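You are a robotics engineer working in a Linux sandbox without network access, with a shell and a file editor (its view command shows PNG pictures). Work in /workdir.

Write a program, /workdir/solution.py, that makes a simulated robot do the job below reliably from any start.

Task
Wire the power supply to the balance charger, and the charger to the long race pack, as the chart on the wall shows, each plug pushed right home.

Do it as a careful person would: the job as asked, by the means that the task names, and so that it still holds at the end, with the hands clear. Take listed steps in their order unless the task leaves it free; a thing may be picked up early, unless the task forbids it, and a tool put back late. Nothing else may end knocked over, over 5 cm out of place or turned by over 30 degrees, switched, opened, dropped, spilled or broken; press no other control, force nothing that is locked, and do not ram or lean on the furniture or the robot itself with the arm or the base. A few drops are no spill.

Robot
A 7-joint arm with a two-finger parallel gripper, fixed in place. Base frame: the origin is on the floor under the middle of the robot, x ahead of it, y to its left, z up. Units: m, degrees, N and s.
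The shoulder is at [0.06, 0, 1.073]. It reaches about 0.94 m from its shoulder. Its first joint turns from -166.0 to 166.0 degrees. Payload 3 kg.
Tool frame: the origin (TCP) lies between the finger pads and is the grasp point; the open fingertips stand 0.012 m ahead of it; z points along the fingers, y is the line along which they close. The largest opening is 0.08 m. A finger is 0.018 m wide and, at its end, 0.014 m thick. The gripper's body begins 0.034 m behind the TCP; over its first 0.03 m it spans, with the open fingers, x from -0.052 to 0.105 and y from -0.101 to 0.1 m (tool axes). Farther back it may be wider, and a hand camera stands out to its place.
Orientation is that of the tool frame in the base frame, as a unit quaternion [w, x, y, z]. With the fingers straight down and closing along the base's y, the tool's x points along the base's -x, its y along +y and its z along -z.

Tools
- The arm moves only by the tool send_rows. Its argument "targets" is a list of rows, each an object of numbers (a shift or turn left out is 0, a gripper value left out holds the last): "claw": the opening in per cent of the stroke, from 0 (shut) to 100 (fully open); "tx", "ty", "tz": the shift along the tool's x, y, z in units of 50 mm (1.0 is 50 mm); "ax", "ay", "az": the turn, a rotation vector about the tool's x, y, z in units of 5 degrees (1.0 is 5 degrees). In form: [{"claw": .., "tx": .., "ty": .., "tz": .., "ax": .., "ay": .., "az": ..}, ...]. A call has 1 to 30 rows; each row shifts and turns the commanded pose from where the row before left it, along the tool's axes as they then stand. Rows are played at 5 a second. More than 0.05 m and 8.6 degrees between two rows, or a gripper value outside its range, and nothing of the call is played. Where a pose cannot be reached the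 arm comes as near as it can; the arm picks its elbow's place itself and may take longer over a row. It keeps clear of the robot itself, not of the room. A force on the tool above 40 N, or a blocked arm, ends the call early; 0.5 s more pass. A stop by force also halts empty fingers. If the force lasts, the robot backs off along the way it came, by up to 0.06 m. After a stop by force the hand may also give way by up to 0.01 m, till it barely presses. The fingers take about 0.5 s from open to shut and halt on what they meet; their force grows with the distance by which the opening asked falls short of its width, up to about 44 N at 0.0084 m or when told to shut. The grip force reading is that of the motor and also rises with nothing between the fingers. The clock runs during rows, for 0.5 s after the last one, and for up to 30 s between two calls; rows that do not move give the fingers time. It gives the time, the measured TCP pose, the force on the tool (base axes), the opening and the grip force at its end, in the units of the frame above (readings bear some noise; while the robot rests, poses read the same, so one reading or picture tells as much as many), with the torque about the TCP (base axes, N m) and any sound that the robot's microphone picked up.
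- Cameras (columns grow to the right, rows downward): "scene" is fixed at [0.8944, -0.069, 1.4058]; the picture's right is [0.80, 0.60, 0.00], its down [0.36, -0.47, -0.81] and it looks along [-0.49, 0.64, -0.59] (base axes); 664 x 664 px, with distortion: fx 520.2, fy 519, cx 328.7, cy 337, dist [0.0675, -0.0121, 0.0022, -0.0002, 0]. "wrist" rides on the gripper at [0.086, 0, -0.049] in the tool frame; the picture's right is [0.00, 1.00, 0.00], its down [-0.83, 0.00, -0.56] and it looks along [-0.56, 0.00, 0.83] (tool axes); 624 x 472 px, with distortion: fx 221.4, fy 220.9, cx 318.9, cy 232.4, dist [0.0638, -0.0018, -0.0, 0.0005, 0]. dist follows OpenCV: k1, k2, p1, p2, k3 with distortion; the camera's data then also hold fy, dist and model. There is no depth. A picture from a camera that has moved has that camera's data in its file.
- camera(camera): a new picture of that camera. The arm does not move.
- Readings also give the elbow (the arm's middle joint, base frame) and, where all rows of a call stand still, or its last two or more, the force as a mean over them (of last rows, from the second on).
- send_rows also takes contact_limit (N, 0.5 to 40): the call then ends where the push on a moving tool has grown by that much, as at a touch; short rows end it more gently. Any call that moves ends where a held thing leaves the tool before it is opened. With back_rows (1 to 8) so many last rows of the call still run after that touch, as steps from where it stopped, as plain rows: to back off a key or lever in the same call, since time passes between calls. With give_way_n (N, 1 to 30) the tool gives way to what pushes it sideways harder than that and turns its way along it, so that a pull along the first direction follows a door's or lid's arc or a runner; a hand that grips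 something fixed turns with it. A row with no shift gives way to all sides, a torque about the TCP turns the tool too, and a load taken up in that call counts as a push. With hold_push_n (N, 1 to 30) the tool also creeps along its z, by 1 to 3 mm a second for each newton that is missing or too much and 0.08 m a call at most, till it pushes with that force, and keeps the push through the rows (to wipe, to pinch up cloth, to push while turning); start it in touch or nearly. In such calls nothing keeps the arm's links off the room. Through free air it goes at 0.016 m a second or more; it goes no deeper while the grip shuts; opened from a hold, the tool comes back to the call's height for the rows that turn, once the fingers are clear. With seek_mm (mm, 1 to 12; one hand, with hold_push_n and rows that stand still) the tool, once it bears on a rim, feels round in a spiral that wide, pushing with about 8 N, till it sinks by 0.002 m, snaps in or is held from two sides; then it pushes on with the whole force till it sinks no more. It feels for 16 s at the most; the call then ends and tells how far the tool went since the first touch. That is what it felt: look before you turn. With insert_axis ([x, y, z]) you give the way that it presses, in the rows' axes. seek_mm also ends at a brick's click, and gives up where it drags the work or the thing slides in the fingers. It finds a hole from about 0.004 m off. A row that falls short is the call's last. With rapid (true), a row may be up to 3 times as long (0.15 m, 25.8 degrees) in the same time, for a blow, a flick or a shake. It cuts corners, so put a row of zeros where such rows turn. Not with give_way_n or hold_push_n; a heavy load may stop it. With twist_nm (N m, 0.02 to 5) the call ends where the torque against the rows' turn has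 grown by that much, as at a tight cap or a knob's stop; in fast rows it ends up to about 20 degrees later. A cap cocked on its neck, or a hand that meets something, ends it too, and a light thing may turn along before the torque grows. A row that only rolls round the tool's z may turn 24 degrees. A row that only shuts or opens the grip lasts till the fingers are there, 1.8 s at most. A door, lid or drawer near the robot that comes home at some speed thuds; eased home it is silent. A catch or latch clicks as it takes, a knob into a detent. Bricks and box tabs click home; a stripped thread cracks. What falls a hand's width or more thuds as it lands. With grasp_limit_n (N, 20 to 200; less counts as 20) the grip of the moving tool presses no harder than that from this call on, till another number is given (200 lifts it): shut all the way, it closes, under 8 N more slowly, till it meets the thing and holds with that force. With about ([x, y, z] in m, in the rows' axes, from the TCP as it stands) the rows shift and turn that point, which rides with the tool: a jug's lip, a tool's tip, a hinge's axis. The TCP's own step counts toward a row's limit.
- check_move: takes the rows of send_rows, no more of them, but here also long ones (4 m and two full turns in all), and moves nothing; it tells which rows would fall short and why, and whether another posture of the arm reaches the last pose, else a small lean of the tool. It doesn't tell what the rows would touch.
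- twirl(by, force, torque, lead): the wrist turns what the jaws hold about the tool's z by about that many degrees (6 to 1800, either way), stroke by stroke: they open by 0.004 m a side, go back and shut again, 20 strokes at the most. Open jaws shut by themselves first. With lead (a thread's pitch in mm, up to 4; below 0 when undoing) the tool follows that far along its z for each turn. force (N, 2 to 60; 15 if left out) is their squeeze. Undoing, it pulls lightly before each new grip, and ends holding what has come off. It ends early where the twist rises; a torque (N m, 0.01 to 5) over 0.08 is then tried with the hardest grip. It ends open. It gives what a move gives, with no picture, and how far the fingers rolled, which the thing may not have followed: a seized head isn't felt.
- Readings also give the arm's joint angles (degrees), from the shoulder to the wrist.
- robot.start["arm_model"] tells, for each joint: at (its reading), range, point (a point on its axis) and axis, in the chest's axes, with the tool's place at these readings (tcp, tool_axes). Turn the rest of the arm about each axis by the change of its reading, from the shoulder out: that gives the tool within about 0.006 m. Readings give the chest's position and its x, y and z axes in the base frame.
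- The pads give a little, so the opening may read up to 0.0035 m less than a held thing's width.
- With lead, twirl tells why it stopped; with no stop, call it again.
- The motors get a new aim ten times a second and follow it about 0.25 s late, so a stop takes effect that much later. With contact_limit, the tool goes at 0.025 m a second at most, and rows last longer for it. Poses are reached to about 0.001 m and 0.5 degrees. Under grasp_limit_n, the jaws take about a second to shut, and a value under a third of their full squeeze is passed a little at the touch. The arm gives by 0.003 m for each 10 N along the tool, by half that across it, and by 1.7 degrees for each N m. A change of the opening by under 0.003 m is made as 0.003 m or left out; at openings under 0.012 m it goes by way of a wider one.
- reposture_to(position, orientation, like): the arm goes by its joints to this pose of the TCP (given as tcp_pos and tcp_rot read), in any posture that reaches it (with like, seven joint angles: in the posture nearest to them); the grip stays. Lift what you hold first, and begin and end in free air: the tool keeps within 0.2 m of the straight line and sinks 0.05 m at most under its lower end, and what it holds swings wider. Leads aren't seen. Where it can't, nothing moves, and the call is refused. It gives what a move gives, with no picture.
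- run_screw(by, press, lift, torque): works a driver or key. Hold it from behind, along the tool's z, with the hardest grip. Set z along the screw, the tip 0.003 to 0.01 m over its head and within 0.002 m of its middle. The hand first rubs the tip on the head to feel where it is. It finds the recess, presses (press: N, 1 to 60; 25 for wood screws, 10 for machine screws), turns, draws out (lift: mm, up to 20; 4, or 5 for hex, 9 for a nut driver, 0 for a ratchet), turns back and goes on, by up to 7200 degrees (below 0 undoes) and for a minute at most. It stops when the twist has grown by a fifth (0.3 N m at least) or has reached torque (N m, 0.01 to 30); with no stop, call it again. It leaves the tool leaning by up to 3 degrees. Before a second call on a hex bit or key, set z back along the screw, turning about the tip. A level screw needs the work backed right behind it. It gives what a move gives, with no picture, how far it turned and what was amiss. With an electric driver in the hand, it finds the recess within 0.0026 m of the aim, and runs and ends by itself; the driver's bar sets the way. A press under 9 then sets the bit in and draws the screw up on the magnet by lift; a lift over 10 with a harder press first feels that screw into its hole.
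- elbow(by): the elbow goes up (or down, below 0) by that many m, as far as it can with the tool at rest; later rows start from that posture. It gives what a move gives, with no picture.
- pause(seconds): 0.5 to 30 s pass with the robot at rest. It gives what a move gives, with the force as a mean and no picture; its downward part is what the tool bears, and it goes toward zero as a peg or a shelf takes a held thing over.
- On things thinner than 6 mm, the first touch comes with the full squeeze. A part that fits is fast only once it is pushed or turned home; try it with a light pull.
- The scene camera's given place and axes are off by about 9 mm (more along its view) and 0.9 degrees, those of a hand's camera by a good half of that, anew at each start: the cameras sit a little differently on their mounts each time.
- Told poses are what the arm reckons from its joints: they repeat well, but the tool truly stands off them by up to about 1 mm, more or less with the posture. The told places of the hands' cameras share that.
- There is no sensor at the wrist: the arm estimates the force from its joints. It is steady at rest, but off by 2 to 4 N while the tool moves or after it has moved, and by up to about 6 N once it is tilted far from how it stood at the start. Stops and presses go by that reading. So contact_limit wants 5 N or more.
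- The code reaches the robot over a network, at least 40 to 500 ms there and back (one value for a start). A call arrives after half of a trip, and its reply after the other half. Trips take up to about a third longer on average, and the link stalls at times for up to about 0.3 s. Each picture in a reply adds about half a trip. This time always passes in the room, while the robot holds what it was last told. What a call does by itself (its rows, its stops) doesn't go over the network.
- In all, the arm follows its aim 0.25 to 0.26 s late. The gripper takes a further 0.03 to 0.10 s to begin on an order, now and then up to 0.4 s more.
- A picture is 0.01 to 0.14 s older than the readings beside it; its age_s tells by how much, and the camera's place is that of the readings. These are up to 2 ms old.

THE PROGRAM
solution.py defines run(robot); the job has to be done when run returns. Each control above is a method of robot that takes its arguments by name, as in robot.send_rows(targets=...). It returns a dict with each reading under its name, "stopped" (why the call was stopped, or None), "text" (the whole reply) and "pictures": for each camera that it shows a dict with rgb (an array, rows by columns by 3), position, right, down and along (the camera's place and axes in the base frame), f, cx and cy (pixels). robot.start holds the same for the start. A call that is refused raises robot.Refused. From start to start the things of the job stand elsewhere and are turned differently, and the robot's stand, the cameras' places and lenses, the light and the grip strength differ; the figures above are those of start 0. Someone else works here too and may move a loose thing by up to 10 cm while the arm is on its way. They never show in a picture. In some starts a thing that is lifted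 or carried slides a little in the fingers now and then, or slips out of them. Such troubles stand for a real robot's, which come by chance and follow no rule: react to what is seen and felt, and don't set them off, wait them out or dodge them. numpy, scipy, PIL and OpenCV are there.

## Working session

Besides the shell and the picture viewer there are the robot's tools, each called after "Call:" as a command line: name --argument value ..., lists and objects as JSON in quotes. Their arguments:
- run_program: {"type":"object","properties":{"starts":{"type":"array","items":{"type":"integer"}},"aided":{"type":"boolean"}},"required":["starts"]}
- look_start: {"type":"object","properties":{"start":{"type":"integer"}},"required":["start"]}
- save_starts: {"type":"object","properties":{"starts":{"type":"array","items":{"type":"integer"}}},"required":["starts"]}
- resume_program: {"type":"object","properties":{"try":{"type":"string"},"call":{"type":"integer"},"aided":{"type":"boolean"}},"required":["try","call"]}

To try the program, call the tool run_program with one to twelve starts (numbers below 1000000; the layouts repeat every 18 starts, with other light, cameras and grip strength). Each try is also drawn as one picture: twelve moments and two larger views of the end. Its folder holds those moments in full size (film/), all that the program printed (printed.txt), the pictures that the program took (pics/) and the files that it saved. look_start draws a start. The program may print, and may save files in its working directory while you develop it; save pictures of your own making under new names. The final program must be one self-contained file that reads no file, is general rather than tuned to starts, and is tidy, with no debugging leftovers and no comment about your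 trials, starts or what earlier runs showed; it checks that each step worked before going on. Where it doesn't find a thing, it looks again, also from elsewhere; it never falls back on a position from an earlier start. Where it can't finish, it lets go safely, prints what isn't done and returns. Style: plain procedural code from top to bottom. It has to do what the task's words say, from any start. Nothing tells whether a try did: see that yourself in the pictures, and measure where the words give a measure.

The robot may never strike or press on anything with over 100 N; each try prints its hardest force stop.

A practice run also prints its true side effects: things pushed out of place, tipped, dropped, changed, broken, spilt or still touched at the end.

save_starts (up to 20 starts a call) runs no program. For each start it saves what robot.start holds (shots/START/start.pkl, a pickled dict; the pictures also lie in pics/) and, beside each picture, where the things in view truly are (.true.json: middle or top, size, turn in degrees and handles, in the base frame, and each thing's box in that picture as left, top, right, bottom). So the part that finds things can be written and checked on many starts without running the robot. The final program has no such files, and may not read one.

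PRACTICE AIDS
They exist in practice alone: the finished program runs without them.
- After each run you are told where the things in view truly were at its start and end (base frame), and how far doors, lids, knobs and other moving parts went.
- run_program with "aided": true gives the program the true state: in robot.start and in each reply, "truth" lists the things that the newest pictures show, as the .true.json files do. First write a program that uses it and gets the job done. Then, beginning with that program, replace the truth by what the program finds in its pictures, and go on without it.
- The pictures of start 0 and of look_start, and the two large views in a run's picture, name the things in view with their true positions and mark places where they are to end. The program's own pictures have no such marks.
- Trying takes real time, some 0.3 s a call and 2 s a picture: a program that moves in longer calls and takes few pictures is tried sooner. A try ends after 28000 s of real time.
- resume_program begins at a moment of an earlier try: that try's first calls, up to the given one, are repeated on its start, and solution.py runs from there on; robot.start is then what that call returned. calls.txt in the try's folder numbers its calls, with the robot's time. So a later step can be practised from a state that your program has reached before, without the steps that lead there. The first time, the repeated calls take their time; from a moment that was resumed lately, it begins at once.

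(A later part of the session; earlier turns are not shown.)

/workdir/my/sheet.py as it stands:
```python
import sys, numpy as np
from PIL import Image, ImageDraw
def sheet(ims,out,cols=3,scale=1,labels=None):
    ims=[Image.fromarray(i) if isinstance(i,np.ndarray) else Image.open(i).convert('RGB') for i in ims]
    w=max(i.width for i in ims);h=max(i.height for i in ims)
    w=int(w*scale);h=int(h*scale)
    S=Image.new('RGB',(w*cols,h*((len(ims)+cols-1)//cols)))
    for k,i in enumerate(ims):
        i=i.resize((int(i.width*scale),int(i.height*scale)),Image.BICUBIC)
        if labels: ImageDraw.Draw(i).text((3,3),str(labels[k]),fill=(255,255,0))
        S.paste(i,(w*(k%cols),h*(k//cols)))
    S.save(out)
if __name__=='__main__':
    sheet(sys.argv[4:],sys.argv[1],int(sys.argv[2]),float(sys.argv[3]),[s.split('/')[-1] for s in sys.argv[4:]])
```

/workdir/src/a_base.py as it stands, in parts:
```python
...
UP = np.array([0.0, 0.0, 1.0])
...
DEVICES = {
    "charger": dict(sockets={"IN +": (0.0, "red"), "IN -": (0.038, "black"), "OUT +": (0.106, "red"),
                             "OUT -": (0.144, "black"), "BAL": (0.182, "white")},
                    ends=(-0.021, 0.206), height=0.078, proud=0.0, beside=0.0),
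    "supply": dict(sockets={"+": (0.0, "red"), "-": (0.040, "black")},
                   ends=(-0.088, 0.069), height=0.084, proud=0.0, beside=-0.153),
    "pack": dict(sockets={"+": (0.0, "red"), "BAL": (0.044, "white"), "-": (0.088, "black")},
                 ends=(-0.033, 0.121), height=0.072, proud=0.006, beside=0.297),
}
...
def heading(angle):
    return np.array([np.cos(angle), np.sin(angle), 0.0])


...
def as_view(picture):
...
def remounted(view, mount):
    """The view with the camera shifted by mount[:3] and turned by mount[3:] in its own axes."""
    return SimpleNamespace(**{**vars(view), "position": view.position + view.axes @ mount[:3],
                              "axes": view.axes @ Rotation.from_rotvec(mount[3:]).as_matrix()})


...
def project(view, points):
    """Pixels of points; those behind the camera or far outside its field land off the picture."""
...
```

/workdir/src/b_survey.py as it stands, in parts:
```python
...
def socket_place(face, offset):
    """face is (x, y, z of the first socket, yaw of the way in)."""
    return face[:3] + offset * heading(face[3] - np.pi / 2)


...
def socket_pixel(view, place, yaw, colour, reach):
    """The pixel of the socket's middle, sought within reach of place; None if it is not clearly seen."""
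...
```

```bash
cd /workdir; cat > my/ba1.py <<'EOF'
import pickle,time,glob,json,sys
exec(open('src/a_base.py').read()+open('src/b_survey.py').read())
def load(d,cam='wrist'):
    out=[]
    for f in sorted(glob.glob(d+f'/pics/*_{cam}.png')):
        p=json.load(open(f[:-3]+'json')); p['rgb']=cv2.imread(f)[...,::-1].copy(); out.append(as_view(p))
    return out
def lens(v,l):
    return SimpleNamespace(**{**vars(v),'focal':v.focal*(1+l[0])*np.array([1,1+l[4]]),'centre':v.centre+l[1:3]*200,'dist':v.dist+np.array([l[3],0,0,0,0])})
if __name__=='__main__':
  for s in (0,13,16,4,10):
    d=f'runs/005_start{s}'
    faces,mount,bench,log=pickle.load(open(d+'/log.pkl','rb'))
    V=load(d)[1:]; names=list(faces)
    print(s,len(V),V[0].focal,V[0].centre,V[0].dist)
    for free in ([0,0,0,0,0],[1,0,0,0,0],[1,1,1,1,1]):
      x=np.concatenate([mount]+[faces[n] for n in names]+[np.zeros(5)])
      for it in range(2):
        obs=[]
        for k,v in enumerate(V):
            q=lens(remounted(v,x[:6]),x[18:])
            for i,n in enumerate(names):
                f=x[6+4*i:10+4*i]
                for off,c in DEVICES[n]['sockets'].values():
                    X=socket_place(f,off); r=X-q.position
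                    if np.linalg.norm(r)>0.28 or r@heading(f[3])/np.linalg.norm(r)<0.4: continue
                    px=socket_pixel(q,X,f[3],c,0.005)
                    if px is not None: obs.append((k,i,off,px))
        def res(x):
            Q=[lens(remounted(v,x[:6]),x[18:]) for v in V]
            return np.concatenate([project(Q[k],socket_place(x[6+4*i:10+4*i],off))-px for k,i,off,px in obs]+[x[18:]*np.where(free,3,1e5)])
        r=least_squares(res,x,loss='linear',x_scale=0.002); x=r.x
      print('  n',len(obs),'rms',np.sqrt(np.mean(r.fun**2)).round(3),x[:3].round(4),np.degrees(x[3:6]).round(2),'z',x[8:18:4].round(4),'yaw',np.degrees(x[9:18:4]).round(2),'lens',x[18:].round(4))
EOF
python3 my/ba1.py
```

```text
0 16 [221.4 220.9] [318.9 232.4] [ 0.0638 -0.0018 -0.      0.0005  0.    ]
  n 59 rms 0.409 [0.0017 0.0011 0.0123] [ 0.04 -0.08 -0.34] z [0.7913 0.7912 0.7916] yaw [44.96 44.93 44.7 ] lens [ 0. -0. -0. -0. -0.]
  n 59 rms 0.407 [0.0015 0.0005 0.0117] [-0.12 -0.09 -0.33] z [0.791  0.791  0.7914] yaw [44.97 44.93 44.7 ] lens [ 0.0059 -0.      0.     -0.      0.    ]
  n 60 rms 0.388 [0.0016 0.0011 0.0143] [ 0.52 -0.02 -0.35] z [0.791  0.7908 0.7914] yaw [44.95 45.14 44.77] lens [-0.008   0.0017 -0.0068 -0.0071 -0.0054]
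13 16 [221.4 220.9] [318.9 232.4] [ 0.0638 -0.0018 -0.      0.0005  0.    ]
  n 58 rms 0.446 [ 0.0047 -0.0032  0.0127] [-0.15 -0.35 -0.21] z [0.7905 0.7904 0.7914] yaw [44.89 45.1  44.81] lens [ 0. -0.  0. -0. -0.]
  n 58 rms 0.446 [ 0.0047 -0.0032  0.0126] [-0.17 -0.35 -0.21] z [0.7904 0.7904 0.7914] yaw [44.89 45.1  44.81] lens [ 0.0008 -0.      0.     -0.     -0.    ]
  n 58 rms 0.438 [ 0.0045 -0.0022  0.0121] [-0.37 -0.36 -0.22] z [0.7903 0.7903 0.7913] yaw [44.89 45.12 44.81] lens [ 0.0059 -0.0013  0.0116 -0.0013 -0.0072]
16 16 [221.4 220.9] [318.9 232.4] [ 0.0638 -0.0018 -0.      0.0005  0.    ]
  n 55 rms 0.451 [ 0.0001 -0.0001 -0.0013] [ 0.11  0.08 -0.58] z [0.7918 0.7919 0.7918] yaw [44.87 44.91 44.68] lens [ 0. -0.  0. -0. -0.]
  n 55 rms 0.45 [ 0.0001 -0.0001 -0.0014] [ 0.09  0.08 -0.58] z [0.7917 0.7919 0.7918] yaw [44.87 44.92 44.68] lens [ 0.0006 -0.      0.     -0.     -0.    ]
  n 60 rms 0.411 [-0.0005  0.0005  0.0015] [ 0.87  0.08 -0.58] z [0.7916 0.7917 0.7917] yaw [44.88 44.79 44.78] lens [-0.0149 -0.0032 -0.0089 -0.0053 -0.007 ]
4 17 [221.4 220.9] [318.9 232.4] [ 0.0638 -0.0018 -0.      0.0005  0.    ]
  n 60 rms 0.423 [ 0.0021 -0.0011  0.0037] [-0.1   0.09 -0.22] z [0.7911 0.7914 0.7914] yaw [-0.03  0.07 -0.25] lens [ 0. -0. -0. -0. -0.]
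  n 59 rms 0.422 [ 0.002  -0.0015  0.003 ] [-0.23  0.09 -0.21] z [0.7909 0.7912 0.7912] yaw [-0.02  0.06 -0.25] lens [ 0.0061 -0.      0.     -0.     -0.    ]
  n 60 rms 0.369 [ 0.0015 -0.0011  0.0061] [ 0.52  0.14 -0.21] z [0.7908 0.7909 0.7911] yaw [-0.03  0.06 -0.12] lens [-0.0094 -0.0014 -0.0102 -0.0092 -0.0056]
10 17 [221.4 220.9] [318.9 232.4] [ 0.0638 -0.0018 -0.      0.0005  0.    ]
  n 64 rms 0.459 [-0.0034  0.0035  0.0053] [-0.07  0.23 -0.53] z [0.7923 0.7922 0.7925] yaw [44.97 45.04 44.6 ] lens [ 0. -0. -0. -0. -0.]
  n 64 rms 0.453 [-0.0036  0.0028  0.0045] [-0.25  0.22 -0.52] z [0.792  0.7919 0.7923] yaw [44.98 45.03 44.61] lens [ 0.0075 -0.      0.     -0.     -0.    ]
  n 64 rms 0.395 [-0.0043  0.0031  0.007 ] [ 0.18  0.24 -0.5 ] z [0.792  0.7918 0.7924] yaw [44.98 45.01 44.76] lens [-0.0043 -0.0036 -0.0058 -0.0086 -0.0029]
```

```bash
cd /workdir; cat > my/ba2.py <<'EOF'
exec(open('my/ba1.py').read().split("if __name__")[0])
for s in (13,16):
    d=f'runs/005_start{s}'
    faces,mount,bench,log=pickle.load(open(d+'/log.pkl','rb'))
    V=load(d)[1:]; names=list(faces)
    ages=[json.load(open(f))['age_s'] for f in sorted(glob.glob(d+'/pics/*wrist.json'))][1:]
    x=np.concatenate([mount]+[faces[n] for n in names]+[np.zeros(30)])
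    S=[(i,off,c) for i,n in enumerate(names) for off,c in DEVICES[n]['sockets'].values()]
    for it in range(3):
        obs=[]
        for k,v in enumerate(V):
            q=remounted(v,x[:6])
            for j,(i,off,c) in enumerate(S):
                    f=x[6+4*i:10+4*i]
                    X=socket_place(f,off); r=X-q.position
                    if np.linalg.norm(r)>0.28 or r@heading(f[3])/np.linalg.norm(r)<0.4: continue
                    px=socket_pixel(q,X,f[3],c,0.005)
                    if px is not None: obs.append((k,j,px))
        def res(x):
            Q=[remounted(v,x[:6]) for v in V]
            return np.concatenate([project(Q[k],socket_place(x[6+4*S[j][0]:10+4*S[j][0]],S[j][1])+x[18+3*j:21+3*j])-px for k,j,px in obs]+[x[18:]*30])
        r=least_squares(res,x,loss='linear',x_scale=0.002); x=r.x
    print(np.sqrt(np.mean(r.fun[:-30]**2)))
    print((x[18:].reshape(-1,3)@np.array([heading(np.radians(-45)),heading(np.radians(45)),UP]).T*1e3).round(2).tolist())
    E=r.fun[:-30].reshape(-1,2)
    for k in range(len(V)): print(k,ages[k],[(j,*e.round(1).tolist()) for (kk,j,_),e in zip(obs,E) if kk==k])
EOF
python3 my/ba2.py
```

```text
0.32416362453177894
[[0.02, -0.09, 0.09], [0.04, 0.05, -0.09], [0.02, -0.05, 0.07], [0.05, 0.32, -0.3], [-0.14, -0.24, 0.23], [-0.04, -0.0, 0.04], [0.04, 0.0, -0.04], [-0.84, 0.1, -0.08], [-0.0, -0.19, 0.14], [0.84, 0.1, -0.06]]
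0 0.111 [(0, -0.3, 0.7), (1, -0.3, 0.7), (2, -0.4, 0.6), (3, -0.3, 0.4), (4, -0.4, 0.7)]
1 0.116 [(0, 0.1, 0.1), (1, -0.1, -0.0), (2, -0.1, -0.2), (3, 0.0, -0.5), (4, -0.1, -0.3)]
2 0.129 [(0, 0.1, -0.5), (1, 0.1, -0.4), (2, 0.2, -0.3), (3, 0.1, -0.2), (4, 0.2, -0.1)]
3 0.114 [(0, -0.0, -0.2), (1, 0.1, -0.3), (5, -0.1, -0.1), (6, -0.1, -0.0)]
4 0.12 [(0, -0.3, -0.2), (1, -0.2, -0.3), (5, 0.1, 0.2), (6, -0.1, 0.1)]
5 0.107 [(0, 0.2, -0.2), (5, 0.2, -0.2), (6, 0.1, -0.1)]
6 0.131 [(4, -0.2, -0.1), (7, -0.4, -0.1), (8, -0.5, -0.0), (9, -0.5, -0.1)]
7 0.12 [(7, 0.5, -0.2), (8, 0.3, 0.1), (9, 0.4, 0.2)]
8 0.111 [(7, -0.2, 0.3), (8, -0.2, 0.5), (9, -0.4, 0.5)]
9 0.124 [(4, -0.2, -0.5), (7, 0.1, -0.7), (8, 0.4, -0.9), (9, 0.6, -1.0)]
10 0.11 [(4, 0.5, 0.1), (7, 0.0, 0.1)]
11 0.123 [(0, 0.3, 0.3), (1, 0.3, 0.3), (2, 0.2, 0.3), (3, 0.2, 0.4), (4, 0.3, 0.4), (7, -0.4, 0.3)]
12 0.102 [(0, -0.4, 0.4)]
13 0.105 [(0, 0.2, -0.0), (1, 0.1, -0.0), (2, 0.3, -0.1), (5, -0.1, -0.1), (6, -0.0, 0.0)]
14 0.117 [(6, 0.1, -0.2)]
15 0.12 [(5, 0.1, 0.4), (6, 0.1, 0.3)]
0.2543436362711252
[[-0.08, 0.0, 0.06], [0.09, -0.02, 0.04], [0.05, -0.09, 0.07], [0.01, 0.25, -0.25], [-0.07, -0.15, 0.08], [0.05, -0.0, -0.01], [-0.05, 0.0, 0.01], [-1.1, 0.1, -0.1], [0.02, -0.21, 0.13], [1.07, 0.1, -0.02]]
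0 0.11 [(0, -0.0, 0.2), (1, -0.0, 0.2), (2, -0.1, 0.1), (3, 0.0, 0.0), (4, 0.0, 0.2), (6, -0.1, 0.4), (7, -0.0, 0.2)]
1 0.101 [(0, -0.1, 0.3), (1, -0.2, 0.4), (2, -0.2, 0.2), (3, 0.0, 0.0), (4, -0.1, 0.3)]
2 0.1 [(0, 0.2, 0.1), (1, 0.2, 0.0), (2, 0.1, -0.1), (3, 0.1, -0.1), (4, 0.2, -0.0)]
3 0.097 [(0, 0.8, -0.6), (1, 0.1, -0.5), (5, 0.8, -0.3), (6, 0.8, -0.4)]
4 0.092 [(0, -0.3, -0.3), (5, -0.4, -0.2), (6, -0.4, -0.1)]
5 0.109 [(0, -0.6, -0.0), (5, -0.5, 0.2), (6, -0.4, 0.1)]
6 0.098 [(4, -0.1, -0.1), (7, 0.1, -0.1), (8, 0.0, 0.0), (9, 0.0, 0.1)]
7 0.111 [(7, 0.0, -0.4), (8, -0.1, -0.1), (9, -0.0, -0.1)]
8 0.094 [(7, 0.1, -0.2), (8, 0.1, -0.1), (9, -0.0, 0.0)]
9 0.113 [(4, -0.0, -0.2), (7, 0.1, -0.0), (8, 0.0, 0.3)]
10 0.093 []
11 0.093 [(0, -0.1, 0.0), (1, -0.0, 0.1), (2, -0.1, 0.1), (3, -0.1, 0.1), (4, 0.0, 0.2), (7, -0.2, 0.5)]
12 0.106 [(0, 0.4, -0.2)]
13 0.099 [(0, 0.6, -0.0), (1, 0.2, 0.0), (2, 0.3, 0.0), (5, 0.2, 0.0), (6, 0.5, -0.1)]
14 0.106 [(6, -0.1, -0.2)]
15 0.089 [(5, -0.2, 0.2), (6, -0.2, 0.0)]
```

```bash
cd /workdir; sed -i 's/"BAL": (0.044, "white"), "-": (0.088, "black")/"BAL": (0.045, "white"), "-": (0.090, "black")/; s/beside=0.297/beside=0.297/; s/ends=(-0.033, 0.121)/ends=(-0.032, 0.122)/' src/a_base.py; python3 my/sheet.py my/z.png 3 1 $(for s in 0 8 13; do ls runs/005_start$s/pics/*wrist.png | tail -7 | sed -n '1p;4p;5p'; done)
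```

```text
(no output)
```

View /workdir/my/z.png

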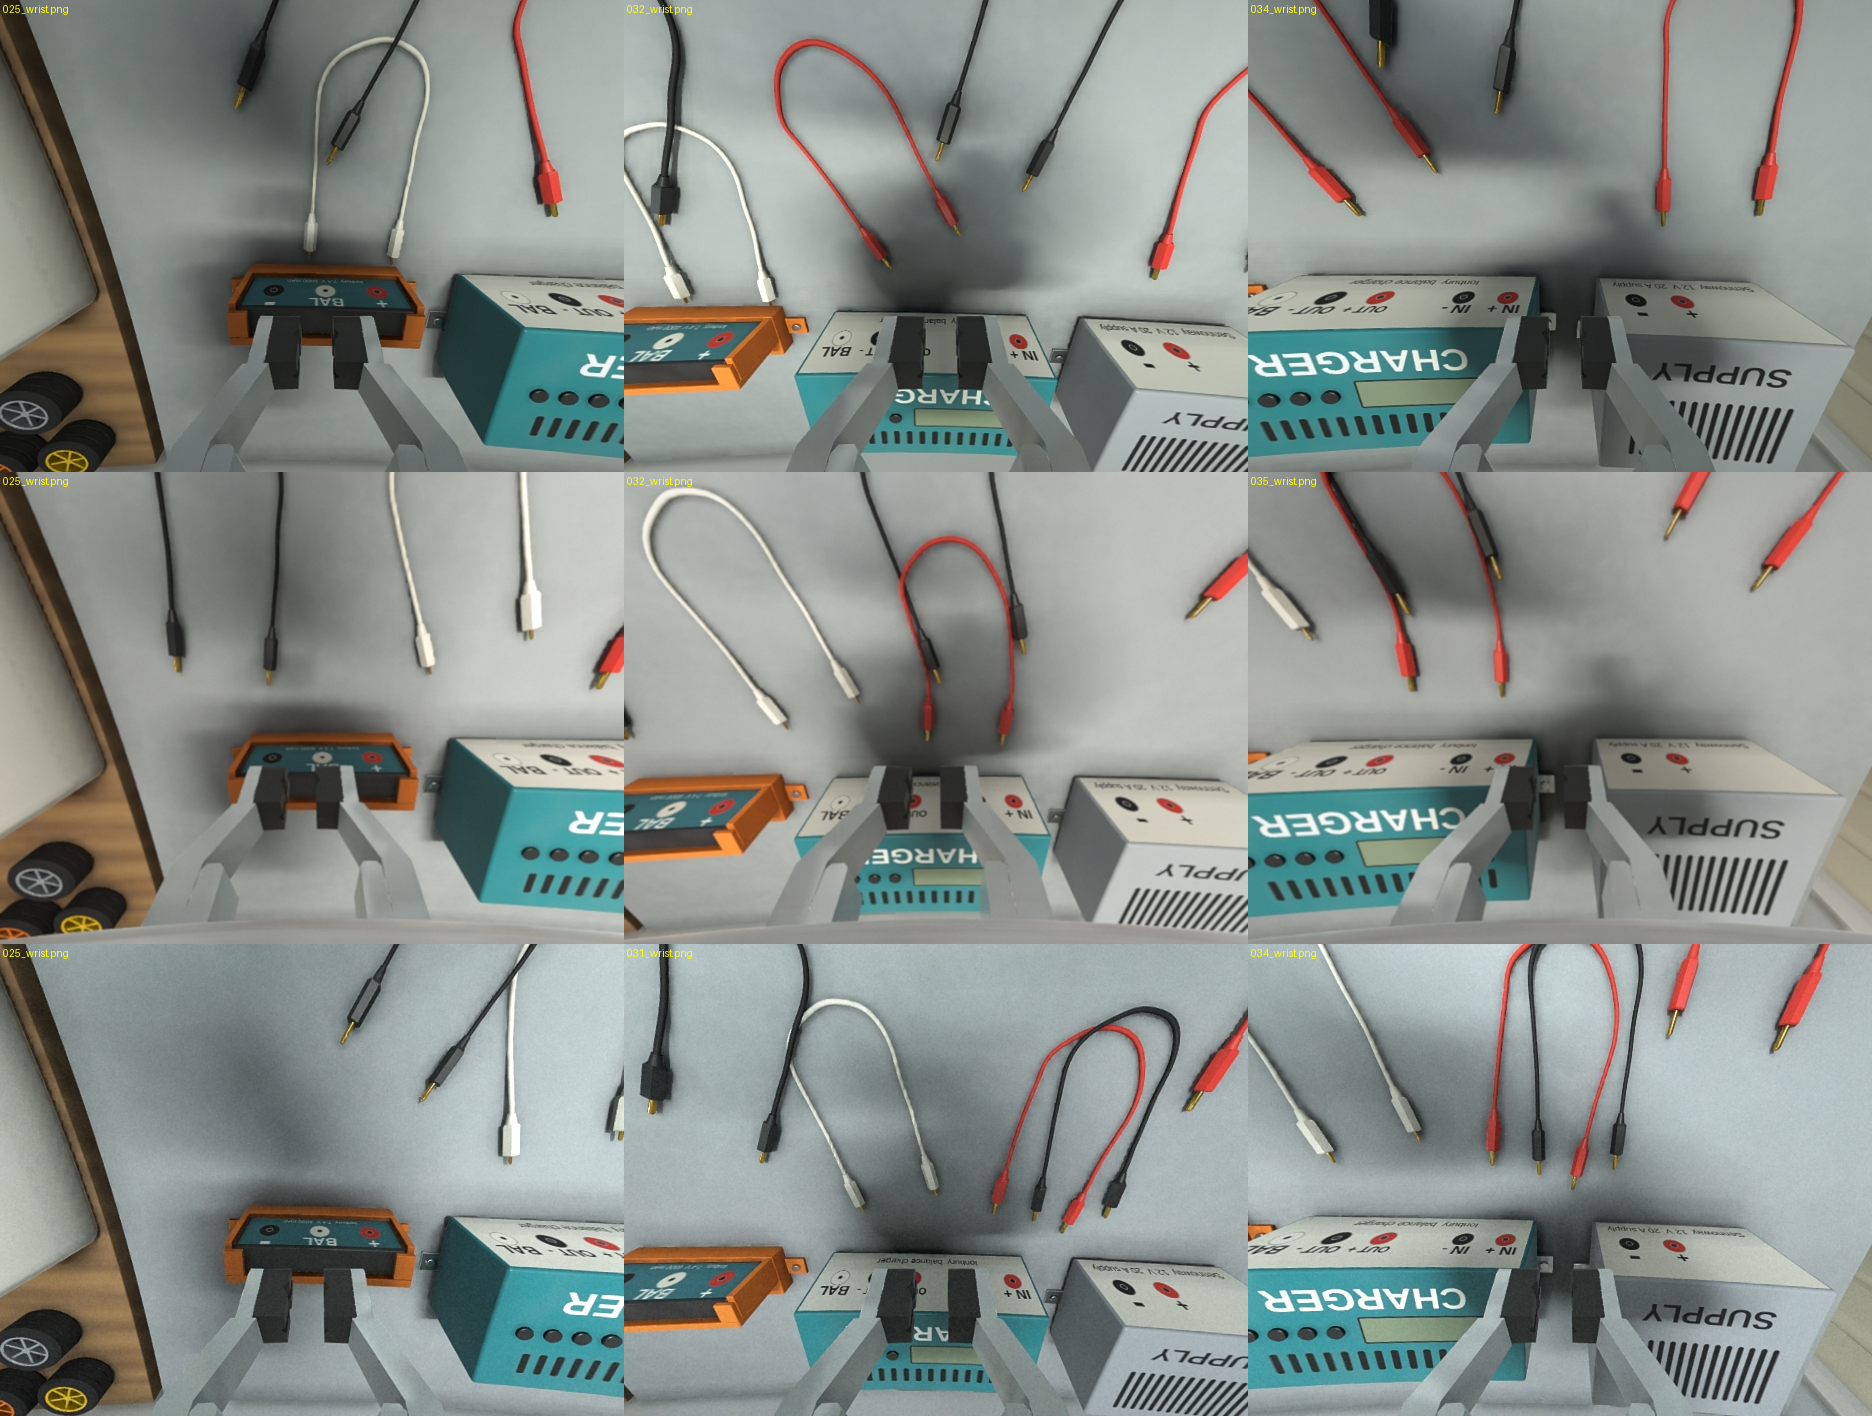

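```bash
cd /workdir; ls; ls src my runs | head -80; cat src/a_base.py
```

```text
my
pics
runs
shots
solution.py
src
start0
my:
ba0.py
ba1.py
ba2.py
design.py
geo.py
head0.py
scene0.png
scene1.png
scene2.png
sheet.py
t_spot.py
z.png
z2.png

runs:
002_start1
003_start4
004_start4
005_start0
005_start1
005_start10
005_start13
005_start15
005_start16
005_start2
005_start4
005_start6
005_start7
005_start8
005_start9

src:
a_base.py
b_survey.py
"""Wire the supply to the charger, and the charger to the pack, as the wall chart shows.

The hand camera measures the ten sockets and, with them, its own mounting. Then, lead by lead, the
program maps the cables in three dimensions, takes a plug where fingers and hand have room, and
pushes it into its socket until it snaps home. Lengths are in m, angles in radians unless named.
"""
from types import SimpleNamespace

import cv2
import numpy as np
from scipy import ndimage
from scipy.optimize import least_squares, minimize
from scipy.spatial import cKDTree
from scipy.spatial.transform import Rotation

UP = np.array([0.0, 0.0, 1.0])
BENCH_GUESS = 0.75
SOCKET_HEIGHT = 0.042
SOCKET_RADIUS = 0.009

# Along each face, from its first socket to the right: the sockets, and the ends of the housing.
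# "beside" is roughly how far that first socket lies from the charger's.
DEVICES = {
    "charger": dict(sockets={"IN +": (0.0, "red"), "IN -": (0.038, "black"), "OUT +": (0.106, "red"),
                             "OUT -": (0.144, "black"), "BAL": (0.182, "white")},
                    ends=(-0.021, 0.206), height=0.078, proud=0.0, beside=0.0),
    "supply": dict(sockets={"+": (0.0, "red"), "-": (0.040, "black")},
                   ends=(-0.088, 0.069), height=0.084, proud=0.0, beside=-0.153),
    "pack": dict(sockets={"+": (0.0, "red"), "BAL": (0.045, "white"), "-": (0.090, "black")},
                 ends=(-0.032, 0.122), height=0.072, proud=0.006, beside=0.297),
}


class GiveUp(Exception):
    """The job cannot be carried on safely."""


# ---------------------------------------------------------------- geometry

def heading(angle):
    return np.array([np.cos(angle), np.sin(angle), 0.0])


def wrap(angle):
    return (angle + np.pi) % (2 * np.pi) - np.pi


def hand_axes(yaw, tilt=0.0):
    """Tool axes with the fingers down, the camera behind them and the tips tilted forward by tilt."""
    level = np.column_stack([-heading(yaw), heading(yaw + np.pi / 2), -UP])
    return level @ Rotation.from_rotvec([0, -tilt, 0]).as_matrix()


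# ---------------------------------------------------------------- moving

def tool_pose(job):
    w, x, y, z = job.reading["tcp_rot"]
    return np.array(job.reading["tcp_pos"], float), Rotation.from_quat([x, y, z, w]).as_matrix()


def rows_between(start, end, step, turn=np.radians(8)):
    (p0, r0), (p1, r1) = start, end
    spin = Rotation.from_matrix(r0.T @ r1).as_rotvec()
    count = max(1, int(np.ceil(max(np.linalg.norm(p1 - p0) / step, np.linalg.norm(spin) / turn))))
    rows = []
    for i in range(count):
        axes = r0 @ Rotation.from_rotvec(spin * i / count).as_matrix()
        values = np.r_[axes.T @ (p1 - p0) / 0.05, np.degrees(spin) / 5] / count
        rows.append(dict(zip(("tx", "ty", "tz", "ax", "ay", "az"), map(float, values))))
    return rows


def travel(job, poses, step=0.04, opening=None, **limits):
    """Move through the poses. False if a force or a limit of the arm ended the move early."""
    rows = []
    for start, end in zip([job.aim] + poses[:-1], poses):
        rows += rows_between(start, end, step)
    if opening is not None:
        rows[0]["claw"] = float(100 * opening / 0.08)
    job.heard = ""
    for i in range(0, len(rows), 30):
        job.reading = job.robot.send_rows(targets=rows[i:i + 30], **limits)
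        job.heard += "".join(line for line in job.reading["text"].split("\n") if line.startswith("heard"))
        if job.reading["stopped"]:
            job.aim = tool_pose(job)
            return False
    job.aim = poses[-1]
    return True


def move(job, position, axes=None, **options):
    return travel(job, [(np.array(position, float), job.aim[1] if axes is None else axes)], **options)


# ---------------------------------------------------------------- cameras

def as_view(picture):
    return SimpleNamespace(
        rgb=np.asarray(picture["rgb"]), position=np.array(picture["position"], float),
        axes=np.column_stack([picture["right"], picture["down"], picture["along"]]),
        focal=np.array([picture["f"], picture.get("fy", picture["f"])], float),
        centre=np.array([picture["cx"], picture["cy"]], float),
        dist=np.array(picture.get("dist", np.zeros(5)), float))


def remounted(view, mount):
    """The view with the camera shifted by mount[:3] and turned by mount[3:] in its own axes."""
    return SimpleNamespace(**{**vars(view), "position": view.position + view.axes @ mount[:3],
                              "axes": view.axes @ Rotation.from_rotvec(mount[3:]).as_matrix()})


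def take_picture(job, camera="wrist"):
    return as_view(job.robot.camera(camera=camera)["pictures"][camera])


def project(view, points):
    """Pixels of points; those behind the camera or far outside its field land off the picture."""
    local = (points - view.position) @ view.axes
    depth = np.maximum(local[..., 2], 1e-6)
    x, y = np.clip(local[..., 0] / depth, -2.5, 2.5), np.clip(local[..., 1] / depth, -2.5, 2.5)
    k1, k2, p1, p2, k3 = view.dist
    r2 = x * x + y * y
    bounded = np.minimum(r2, 4.0)
    gain = 1 + bounded * (k1 + bounded * (k2 + bounded * k3))
    bent = np.stack([x * gain + 2 * p1 * x * y + p2 * (r2 + 2 * x * x),
                     y * gain + 2 * p2 * x * y + p1 * (r2 + 2 * y * y)], -1)
    return np.where(local[..., 2:] > 1e-3, bent * view.focal + view.centre, -1000.0)


def sample(image, pixels, outside=0):
    pixels = pixels.astype(np.float32)
    return cv2.remap(image, pixels[..., 0], pixels[..., 1], cv2.INTER_LINEAR, borderValue=(outside,) * 4)


def plane_grid(origin, along_columns, along_rows, columns, rows):
    i, j = np.meshgrid(np.arange(columns), np.arange(rows))
    return origin + i[..., None] * along_columns + j[..., None] * along_rows


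def camera_pose(place, yaw, tilt):
    """The tool pose that puts the hand camera at place."""
    axes = hand_axes(yaw, tilt)
    return place - axes @ np.array([0.086, 0.0, -0.049]), axes
```

```bash
cd /workdir; cat src/b_survey.py; tail -60 solution.py; cat my/ba1.py my/geo.py my/sheet.py
```

```text
# ---------------------------------------------------------------- finding the sockets

def spot_charger(view):
    """The charger's first socket and its facing, from the olive display in its teal top; or None."""
    cell = 0.002
    grid = plane_grid(np.array([-1.1, -1.1, BENCH_GUESS + DEVICES["charger"]["height"]]),
                      np.array([cell, 0, 0]), np.array([0, cell, 0]), 1100, 1100)
    red, green, blue = np.moveaxis(sample(view.rgb, project(view, grid)).astype(np.float32), -1, 0)
    teal = (np.minimum(green, blue) - red > 0.22 * (green + red) + 4).astype(np.uint8)
    contours, family = cv2.findContours(teal, cv2.RETR_CCOMP, cv2.CHAIN_APPROX_NONE)
    best, least = None, 0.6
    for contour, (_, _, _, parent) in zip(contours, family[0] if contours else []):
        if parent < 0 or len(contour) < 40 or cv2.contourArea(contours[parent]) * cell ** 2 < 0.015:
            continue
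        inside = cv2.drawContours(np.zeros_like(teal), [contour], 0, 1, -1) > 0
        points = grid[inside][:, :2]
        spread, axes = np.linalg.eigh(np.cov(points.T))
        short, long = np.sqrt(12 * spread)
        misfit = abs(np.log(long / 0.083)) + abs(np.log(short / 0.030)) \
            + abs(np.log(len(points) * cell ** 2 / (long * short)))
        if misfit < least and np.median(green[inside]) > 1.03 * np.median(blue[inside]):
            middle = np.append(points.mean(0), BENCH_GUESS + SOCKET_HEIGHT)
            inward = axes[:, 0] * np.sign(axes[:, 0] @ middle[:2])
            yaw = np.arctan2(inward[1], inward[0])
            best, least = (middle - 0.057 * heading(yaw) + 0.056 * heading(yaw + np.pi / 2), yaw), misfit
    return best


def locate_charger(job):
    """Try the first pictures, then look round with the hand camera from where the hand stands."""
    for camera in ("scene", "wrist"):
        found = spot_charger(as_view(job.robot.start["pictures"][camera]))
        if found:
            return found
    position = job.aim[0]
    first = np.arctan2(position[1], position[0])
    for swing in np.radians([0, -35, -70, -35, 0, 35]):
        move(job, 0.47 * heading(first + swing) + (BENCH_GUESS + 0.35) * UP, hand_axes(first + swing), opening=0.08)
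        for camera in ("scene", "wrist"):
            found = spot_charger(take_picture(job, camera))
            if found:
                return found
    raise GiveUp("the charger was not found")


def socket_place(face, offset):
    """face is (x, y, z of the first socket, yaw of the way in)."""
    return face[:3] + offset * heading(face[3] - np.pi / 2)


def socket_match(view, middle, yaw, colour, half_width, half_height, cell):
    """How well each point of a patch of the face round middle looks like a socket, and the points."""
    margin = round((0.0065 if colour == "white" else SOCKET_RADIUS + 0.002) / cell)
    radius = np.hypot(*np.mgrid[-margin:margin + 1, -margin:margin + 1]) * cell
    hole, collar, rim = (np.clip((radius - r) / max(0.0008, 2 * cell) + 0.5, 0, 1)
                         for r in (0.002, 0.0029, SOCKET_RADIUS))
    pattern = {"red": collar - rim, "black": rim + 0.3 * (hole - collar), "white": hole}[colour]
    columns, rows = round(half_width / cell) + margin, round(half_height / cell) + margin
    right, down = cell * heading(yaw - np.pi / 2), -cell * UP
    grid = plane_grid(middle - columns * right - rows * down, right, down, 2 * columns + 1, 2 * rows + 1)
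    patch = sample(view.rgb.astype(np.float32), project(view, grid))
    channel = patch[..., 0] - patch[..., 1] if colour == "red" else patch[..., 1]
    score = cv2.matchTemplate(np.ascontiguousarray(channel), pattern.astype(np.float32), cv2.TM_CCOEFF_NORMED)
    redness = cv2.blur((patch[..., 0] - patch[..., 1]) / (patch[..., 0] + patch[..., 1] + 1), (margin, margin))
    inner = (slice(margin, -margin),) * 2
    return np.where((redness[inner] > 0.2) == (colour == "red"), score, 0), grid[inner]


def spot_face(view, name, guess):
    """The face whose red and black sockets are spaced as this device's, near guess; or None."""
    sockets = [s for s in DEVICES[name]["sockets"].values() if s[1] != "white"]
    span = sockets[-1][0]
    found = {}
    for colour in ("red", "black"):
        score, grid = socket_match(view, socket_place(guess, span / 2), guess[3], colour,
                                   span / 2 + 0.06, 0.035, 0.0007)
        peaks = (score > 0.55) & (score == ndimage.maximum_filter(score, 13))
        rays = grid[peaks] - view.position
        found[colour] = view.position + rays * (guess[2] - view.position[2]) / rays[:, 2:], score[peaks]
    best, most = None, 0.0
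    for first in found["red"][0]:
        for last in found["black"][0]:
            yaw = np.arctan2(*(last - first)[1::-1]) + np.pi / 2
            scale = np.linalg.norm(last - first) / span
            if abs(scale - 1) > 0.2 or abs(wrap(yaw - guess[3])) > np.radians(25):
                continue
            face = np.append(first, guess[3] + wrap(yaw - guess[3]))
            scores = [found[colour][1][np.linalg.norm(found[colour][0] - socket_place(face, offset * scale), axis=1)
                                       < 0.005].max(initial=0) for offset, colour in sockets]
            if min(scores) > 0 and sum(scores) > most:
                best, most = face, sum(scores)
    return best


def socket_pixel(view, place, yaw, colour, reach):
    """The pixel of the socket's middle, sought within reach of place; None if it is not clearly seen."""
    score, grid = socket_match(view, place, yaw, colour, reach, reach, 0.00025)
    j, i = np.unravel_index(score.argmax(), score.shape)
    if score[j, i] < 0.8 or not (0 < j < len(score) - 1 and 0 < i < len(score) - 1):
        return None
    middle = grid[j, i].copy()
    for before, after, stride in ((score[j, i - 1], score[j, i + 1], grid[j, i + 1] - grid[j, i]),
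                                  (score[j - 1, i], score[j + 1, i], grid[j + 1, i] - grid[j, i])):
        middle += stride * 0.5 * (before - after) / (before - 2 * score[j, i] + after - 1e-9)
    return project(view, middle)


def adjust(job, views, reach):
    """Fit the faces and the camera's mounting to the sockets seen. Gives the good sightings per device."""
    names = list(job.faces)
    sightings = []
    for name, view in views:
        for offset, colour in DEVICES[name]["sockets"].values():
            face = job.faces[name]
            pixel = socket_pixel(remounted(view, job.mount), socket_place(face, offset), face[3], colour, reach)
            if pixel is not None:
                sightings.append((name, view, offset, pixel))
    start = np.concatenate([job.mount] + [job.faces[name] for name in names])

    def misfit(values):
        faces = dict(zip(names, values[6:].reshape(-1, 4)))
        pixels = [project(remounted(view, values[:6]), socket_place(faces[name], offset)) - pixel
                  for name, view, offset, pixel in sightings]
        return np.concatenate(pixels + [values[:3] * 40, values[3:6] * 20, values[6:] - start[6:],
                                        np.diff(values[8::4]) * 300])

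    fit = least_squares(misfit, start, loss="soft_l1", f_scale=0.4, x_scale=0.002)
    job.mount = fit.x[:6]
    job.faces = dict(zip(names, fit.x[6:].reshape(-1, 4)))
    errors = np.linalg.norm(fit.fun[:2 * len(sightings)].reshape(-1, 2), axis=1)
    return {name: sum(s[0] == name and error < 1.5 for s, error in zip(sightings, errors)) for name in names}


def view_face(job, name, face, swing, tilt, distance):
    """A picture of a face from above and before it, with the fingers out of the way."""
    middle = socket_place(face, max(offset for offset, _ in DEVICES[name]["sockets"].values()) / 2)
    yaw, slope = face[3] + swing, np.radians(51) - 0.8 * tilt
    position, axes = camera_pose(middle + distance * (np.sin(slope) * UP - np.cos(slope) * heading(yaw)), yaw, tilt)
    above = np.append(position[:2], max(position[2], job.aim[0][2]))
    travel(job, [(above, axes), (position, axes)], opening=0.012)
    return take_picture(job)


def survey(job):
    """Measure the three faces, the height of the bench and how the hand camera sits."""
    first, yaw = locate_charger(job)
    guess = np.append(first, yaw)
    views = []
    for name, device in DEVICES.items():
        if name != "charger":
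            guess = np.append(socket_place(job.faces["charger"], device["beside"]), job.faces["charger"][3])
        for shift, distance in ((0, 0.17), (0, 0.21), (-0.04, 0.19), (0.04, 0.19)):
            near = np.append(socket_place(guess, shift), guess[3])
            view = view_face(job, name, near, 0.0, np.radians(15), distance)
            face = spot_face(remounted(view, job.mount), name, near)
            if face is not None:
                break
        else:
            raise GiveUp(f"the sockets of the {name} were not found")
        job.faces[name] = face
        views.append((name, view))
        adjust(job, views, 0.004)
        for count, (swing, tilt, distance) in enumerate(((-30, 28, 0.16), (30, 0, 0.16), (-15, 5, 0.16), (15, 25, 0.16))):
            views.append((name, view_face(job, name, job.faces[name], *np.radians([swing, tilt]), distance)))
            adjust(job, views, 0.008)
            if count and adjust(job, views, 0.002)[name] >= 2.5 * len(device["sockets"]):
                break
        else:
            raise GiveUp(f"the sockets of the {name} could not be measured")
    job.bench = np.mean([face[2] for face in job.faces.values()]) - SOCKET_HEIGHT


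def view_face(job, name, face, swing, tilt, distance):
    """A picture of a face from above and before it, with the fingers out of the way."""
    middle = socket_place(face, max(offset for offset, _ in DEVICES[name]["sockets"].values()) / 2)
    yaw, slope = face[3] + swing, np.radians(51) - 0.8 * tilt
    position, axes = camera_pose(middle + distance * (np.sin(slope) * UP - np.cos(slope) * heading(yaw)), yaw, tilt)
    above = np.append(position[:2], max(position[2], job.aim[0][2]))
    travel(job, [(above, axes), (position, axes)], opening=0.012)
    return take_picture(job)


def survey(job):
    """Measure the three faces, the height of the bench and how the hand camera sits."""
    first, yaw = locate_charger(job)
    guess = np.append(first, yaw)
    views = []
    for name, device in DEVICES.items():
        if name != "charger":
            guess = np.append(socket_place(job.faces["charger"], device["beside"]), job.faces["charger"][3])
        for shift, distance in ((0, 0.17), (0, 0.21), (-0.04, 0.19), (0.04, 0.19)):
            near = np.append(socket_place(guess, shift), guess[3])
            view = view_face(job, name, near, 0.0, np.radians(15), distance)
            face = spot_face(remounted(view, job.mount), name, near)
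            if face is not None:
                break
        else:
            raise GiveUp(f"the sockets of the {name} were not found")
        job.faces[name] = face
        views.append((name, view))
        adjust(job, views, 0.004)
        for count, (swing, tilt, distance) in enumerate(((-30, 28, 0.16), (30, 0, 0.16), (-15, 5, 0.16), (15, 25, 0.16))):
            views.append((name, view_face(job, name, job.faces[name], *np.radians([swing, tilt]), distance)))
            adjust(job, views, 0.008)
            if count and adjust(job, views, 0.002)[name] >= 2.5 * len(device["sockets"]):
                break
        else:
            raise GiveUp(f"the sockets of the {name} could not be measured")
    job.bench = np.mean([face[2] for face in job.faces.values()]) - SOCKET_HEIGHT


import pickle
def run(robot):
    job=SimpleNamespace(robot=robot,reading=robot.start,mount=np.zeros(6),faces={})
    job.aim=tool_pose(job)
    g=locate_charger(job)
    survey(job)
    c=job.faces['charger']; r=heading(c[3]-np.pi/2); n=heading(c[3])
    print('guess err',(g[0]-c[:3])@r,(g[0]-c[:3])@n)
    print('mount',job.mount[:3].round(4),np.degrees(job.mount[3:]).round(2),'bench',job.bench,job.reading['time_s'])
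    for k,f in job.faces.items(): print(k,f[:3].round(4),np.degrees(f[3]).round(2),round((f[:3]-c[:3])@r,4),round((f[:3]-c[:3])@n,4))
    log=[]
    for u,v,h,t in ((0.35,0.12,0.22,-15),(0.28,0.2,0.22,-10),(0.15,0.12,0.22,-15),(0.08,0.2,0.22,-10),(-0.05,0.12,0.22,-15),(-0.12,0.2,0.22,-10),(-0.22,0.12,0.22,-15)):
        P=c[:3]+u*r-v*n; P[2]=job.bench+h
        ok=move(job,*camera_pose(P,c[3],np.radians(t)))
        rep=robot.camera(camera='wrist')
        print(u,v,ok,job.reading['stopped'],(tool_pose(job)[0]-job.aim[0]).round(4),job.reading['joint angles'])
        log.append((as_view(rep['pictures']['wrist']),rep.get('truth')))
    print(robot.check_move(targets=[dict(tx=-6)]))
    print(robot.check_move(targets=[dict(tx=1)]))
    print(robot.check_move(targets=[dict(az=30)]))
    pickle.dump((job.faces,job.mount,job.bench,log),open('log.pkl','wb'))
import pickle,time,glob,json,sys
exec(open('src/a_base.py').read()+open('src/b_survey.py').read())
def load(d,cam='wrist'):
    out=[]
    for f in sorted(glob.glob(d+f'/pics/*_{cam}.png')):
        p=json.load(open(f[:-3]+'json')); p['rgb']=cv2.imread(f)[...,::-1].copy(); out.append(as_view(p))
    return out
def lens(v,l):
    return SimpleNamespace(**{**vars(v),'focal':v.focal*(1+l[0])*np.array([1,1+l[4]]),'centre':v.centre+l[1:3]*200,'dist':v.dist+np.array([l[3],0,0,0,0])})
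if __name__=='__main__':
  for s in (0,13,16,4,10):
    d=f'runs/005_start{s}'
    faces,mount,bench,log=pickle.load(open(d+'/log.pkl','rb'))
    V=load(d)[1:]; names=list(faces)
    print(s,len(V),V[0].focal,V[0].centre,V[0].dist)
    for free in ([0,0,0,0,0],[1,0,0,0,0],[1,1,1,1,1]):
      x=np.concatenate([mount]+[faces[n] for n in names]+[np.zeros(5)])
      for it in range(2):
        obs=[]
        for k,v in enumerate(V):
            q=lens(remounted(v,x[:6]),x[18:])
            for i,n in enumerate(names):
                f=x[6+4*i:10+4*i]
                for off,c in DEVICES[n]['sockets'].values():
                    X=socket_place(f,off); r=X-q.position
                    if np.linalg.norm(r)>0.28 or r@heading(f[3])/np.linalg.norm(r)<0.4: continue
                    px=socket_pixel(q,X,f[3],c,0.005)
                    if px is not None: obs.append((k,i,off,px))
        def res(x):
            Q=[lens(remounted(v,x[:6]),x[18:]) for v in V]
            return np.concatenate([project(Q[k],socket_place(x[6+4*i:10+4*i],off))-px for k,i,off,px in obs]+[x[18:]*np.where(free,3,1e5)])
        r=least_squares(res,x,loss='linear',x_scale=0.002); x=r.x
      print('  n',len(obs),'rms',np.sqrt(np.mean(r.fun**2)).round(3),x[:3].round(4),np.degrees(x[3:6]).round(2),'z',x[8:18:4].round(4),'yaw',np.degrees(x[9:18:4]).round(2),'lens',x[18:].round(4))
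import numpy as np, cv2, pickle
def rays(p, uv):
    K=np.array([[p['f'],0,p['cx']],[0,p['fy'],p['cy']],[0,0,1.]])
    n=cv2.undistortPoints(np.asarray(uv,float).reshape(-1,1,2),K,np.asarray(p['dist'],float)).reshape(-1,2)
    R=np.array([p['right'],p['down'],p['along']]).T
    return np.c_[n,np.ones(len(n))]@R.T
def onz(p,uv,z):
    r=rays(p,uv); o=np.asarray(p['position'])
    return o+r*((z-o[2])/r[:,2])[:,None]
def proj(p,X):
    R=np.array([p['right'],p['down'],p['along']])
    c=(np.asarray(X)-p['position'])@R.T
    x=c[...,0]/c[...,2];y=c[...,1]/c[...,2]
    k1,k2,p1,p2,k3=p['dist']; r=x*x+y*y
    g=1+k1*r+k2*r*r+k3*r**3
    return np.stack([p['cx']+p['f']*(x*g+2*p1*x*y+p2*(r+2*x*x)),p['cy']+p['fy']*(y*g+p1*(r+2*y*y)+2*p2*x*y)],-1)
def rect(p,o,a,b,w,h,s):
    i,j=np.meshgrid(np.arange(w),np.arange(h))
    X=np.array(o)+s*i[...,None]*np.array(a)+s*j[...,None]*np.array(b)
    uv=proj(p,X).astype(np.float32)
    return cv2.remap(p['rgb'],uv[...,0],uv[...,1],cv2.INTER_CUBIC)
import sys, numpy as np
from PIL import Image, ImageDraw
def sheet(ims,out,cols=3,scale=1,labels=None):
    ims=[Image.fromarray(i) if isinstance(i,np.ndarray) else Image.open(i).convert('RGB') for i in ims]
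    w=max(i.width for i in ims);h=max(i.height for i in ims)
    w=int(w*scale);h=int(h*scale)
    S=Image.new('RGB',(w*cols,h*((len(ims)+cols-1)//cols)))
    for k,i in enumerate(ims):
        i=i.resize((int(i.width*scale),int(i.height*scale)),Image.BICUBIC)
        if labels: ImageDraw.Draw(i).text((3,3),str(labels[k]),fill=(255,255,0))
        S.paste(i,(w*(k%cols),h*(k//cols)))
    S.save(out)
if __name__=='__main__':
    sheet(sys.argv[4:],sys.argv[1],int(sys.argv[2]),float(sys.argv[3]),[s.split('/')[-1] for s in sys.argv[4:]])
```

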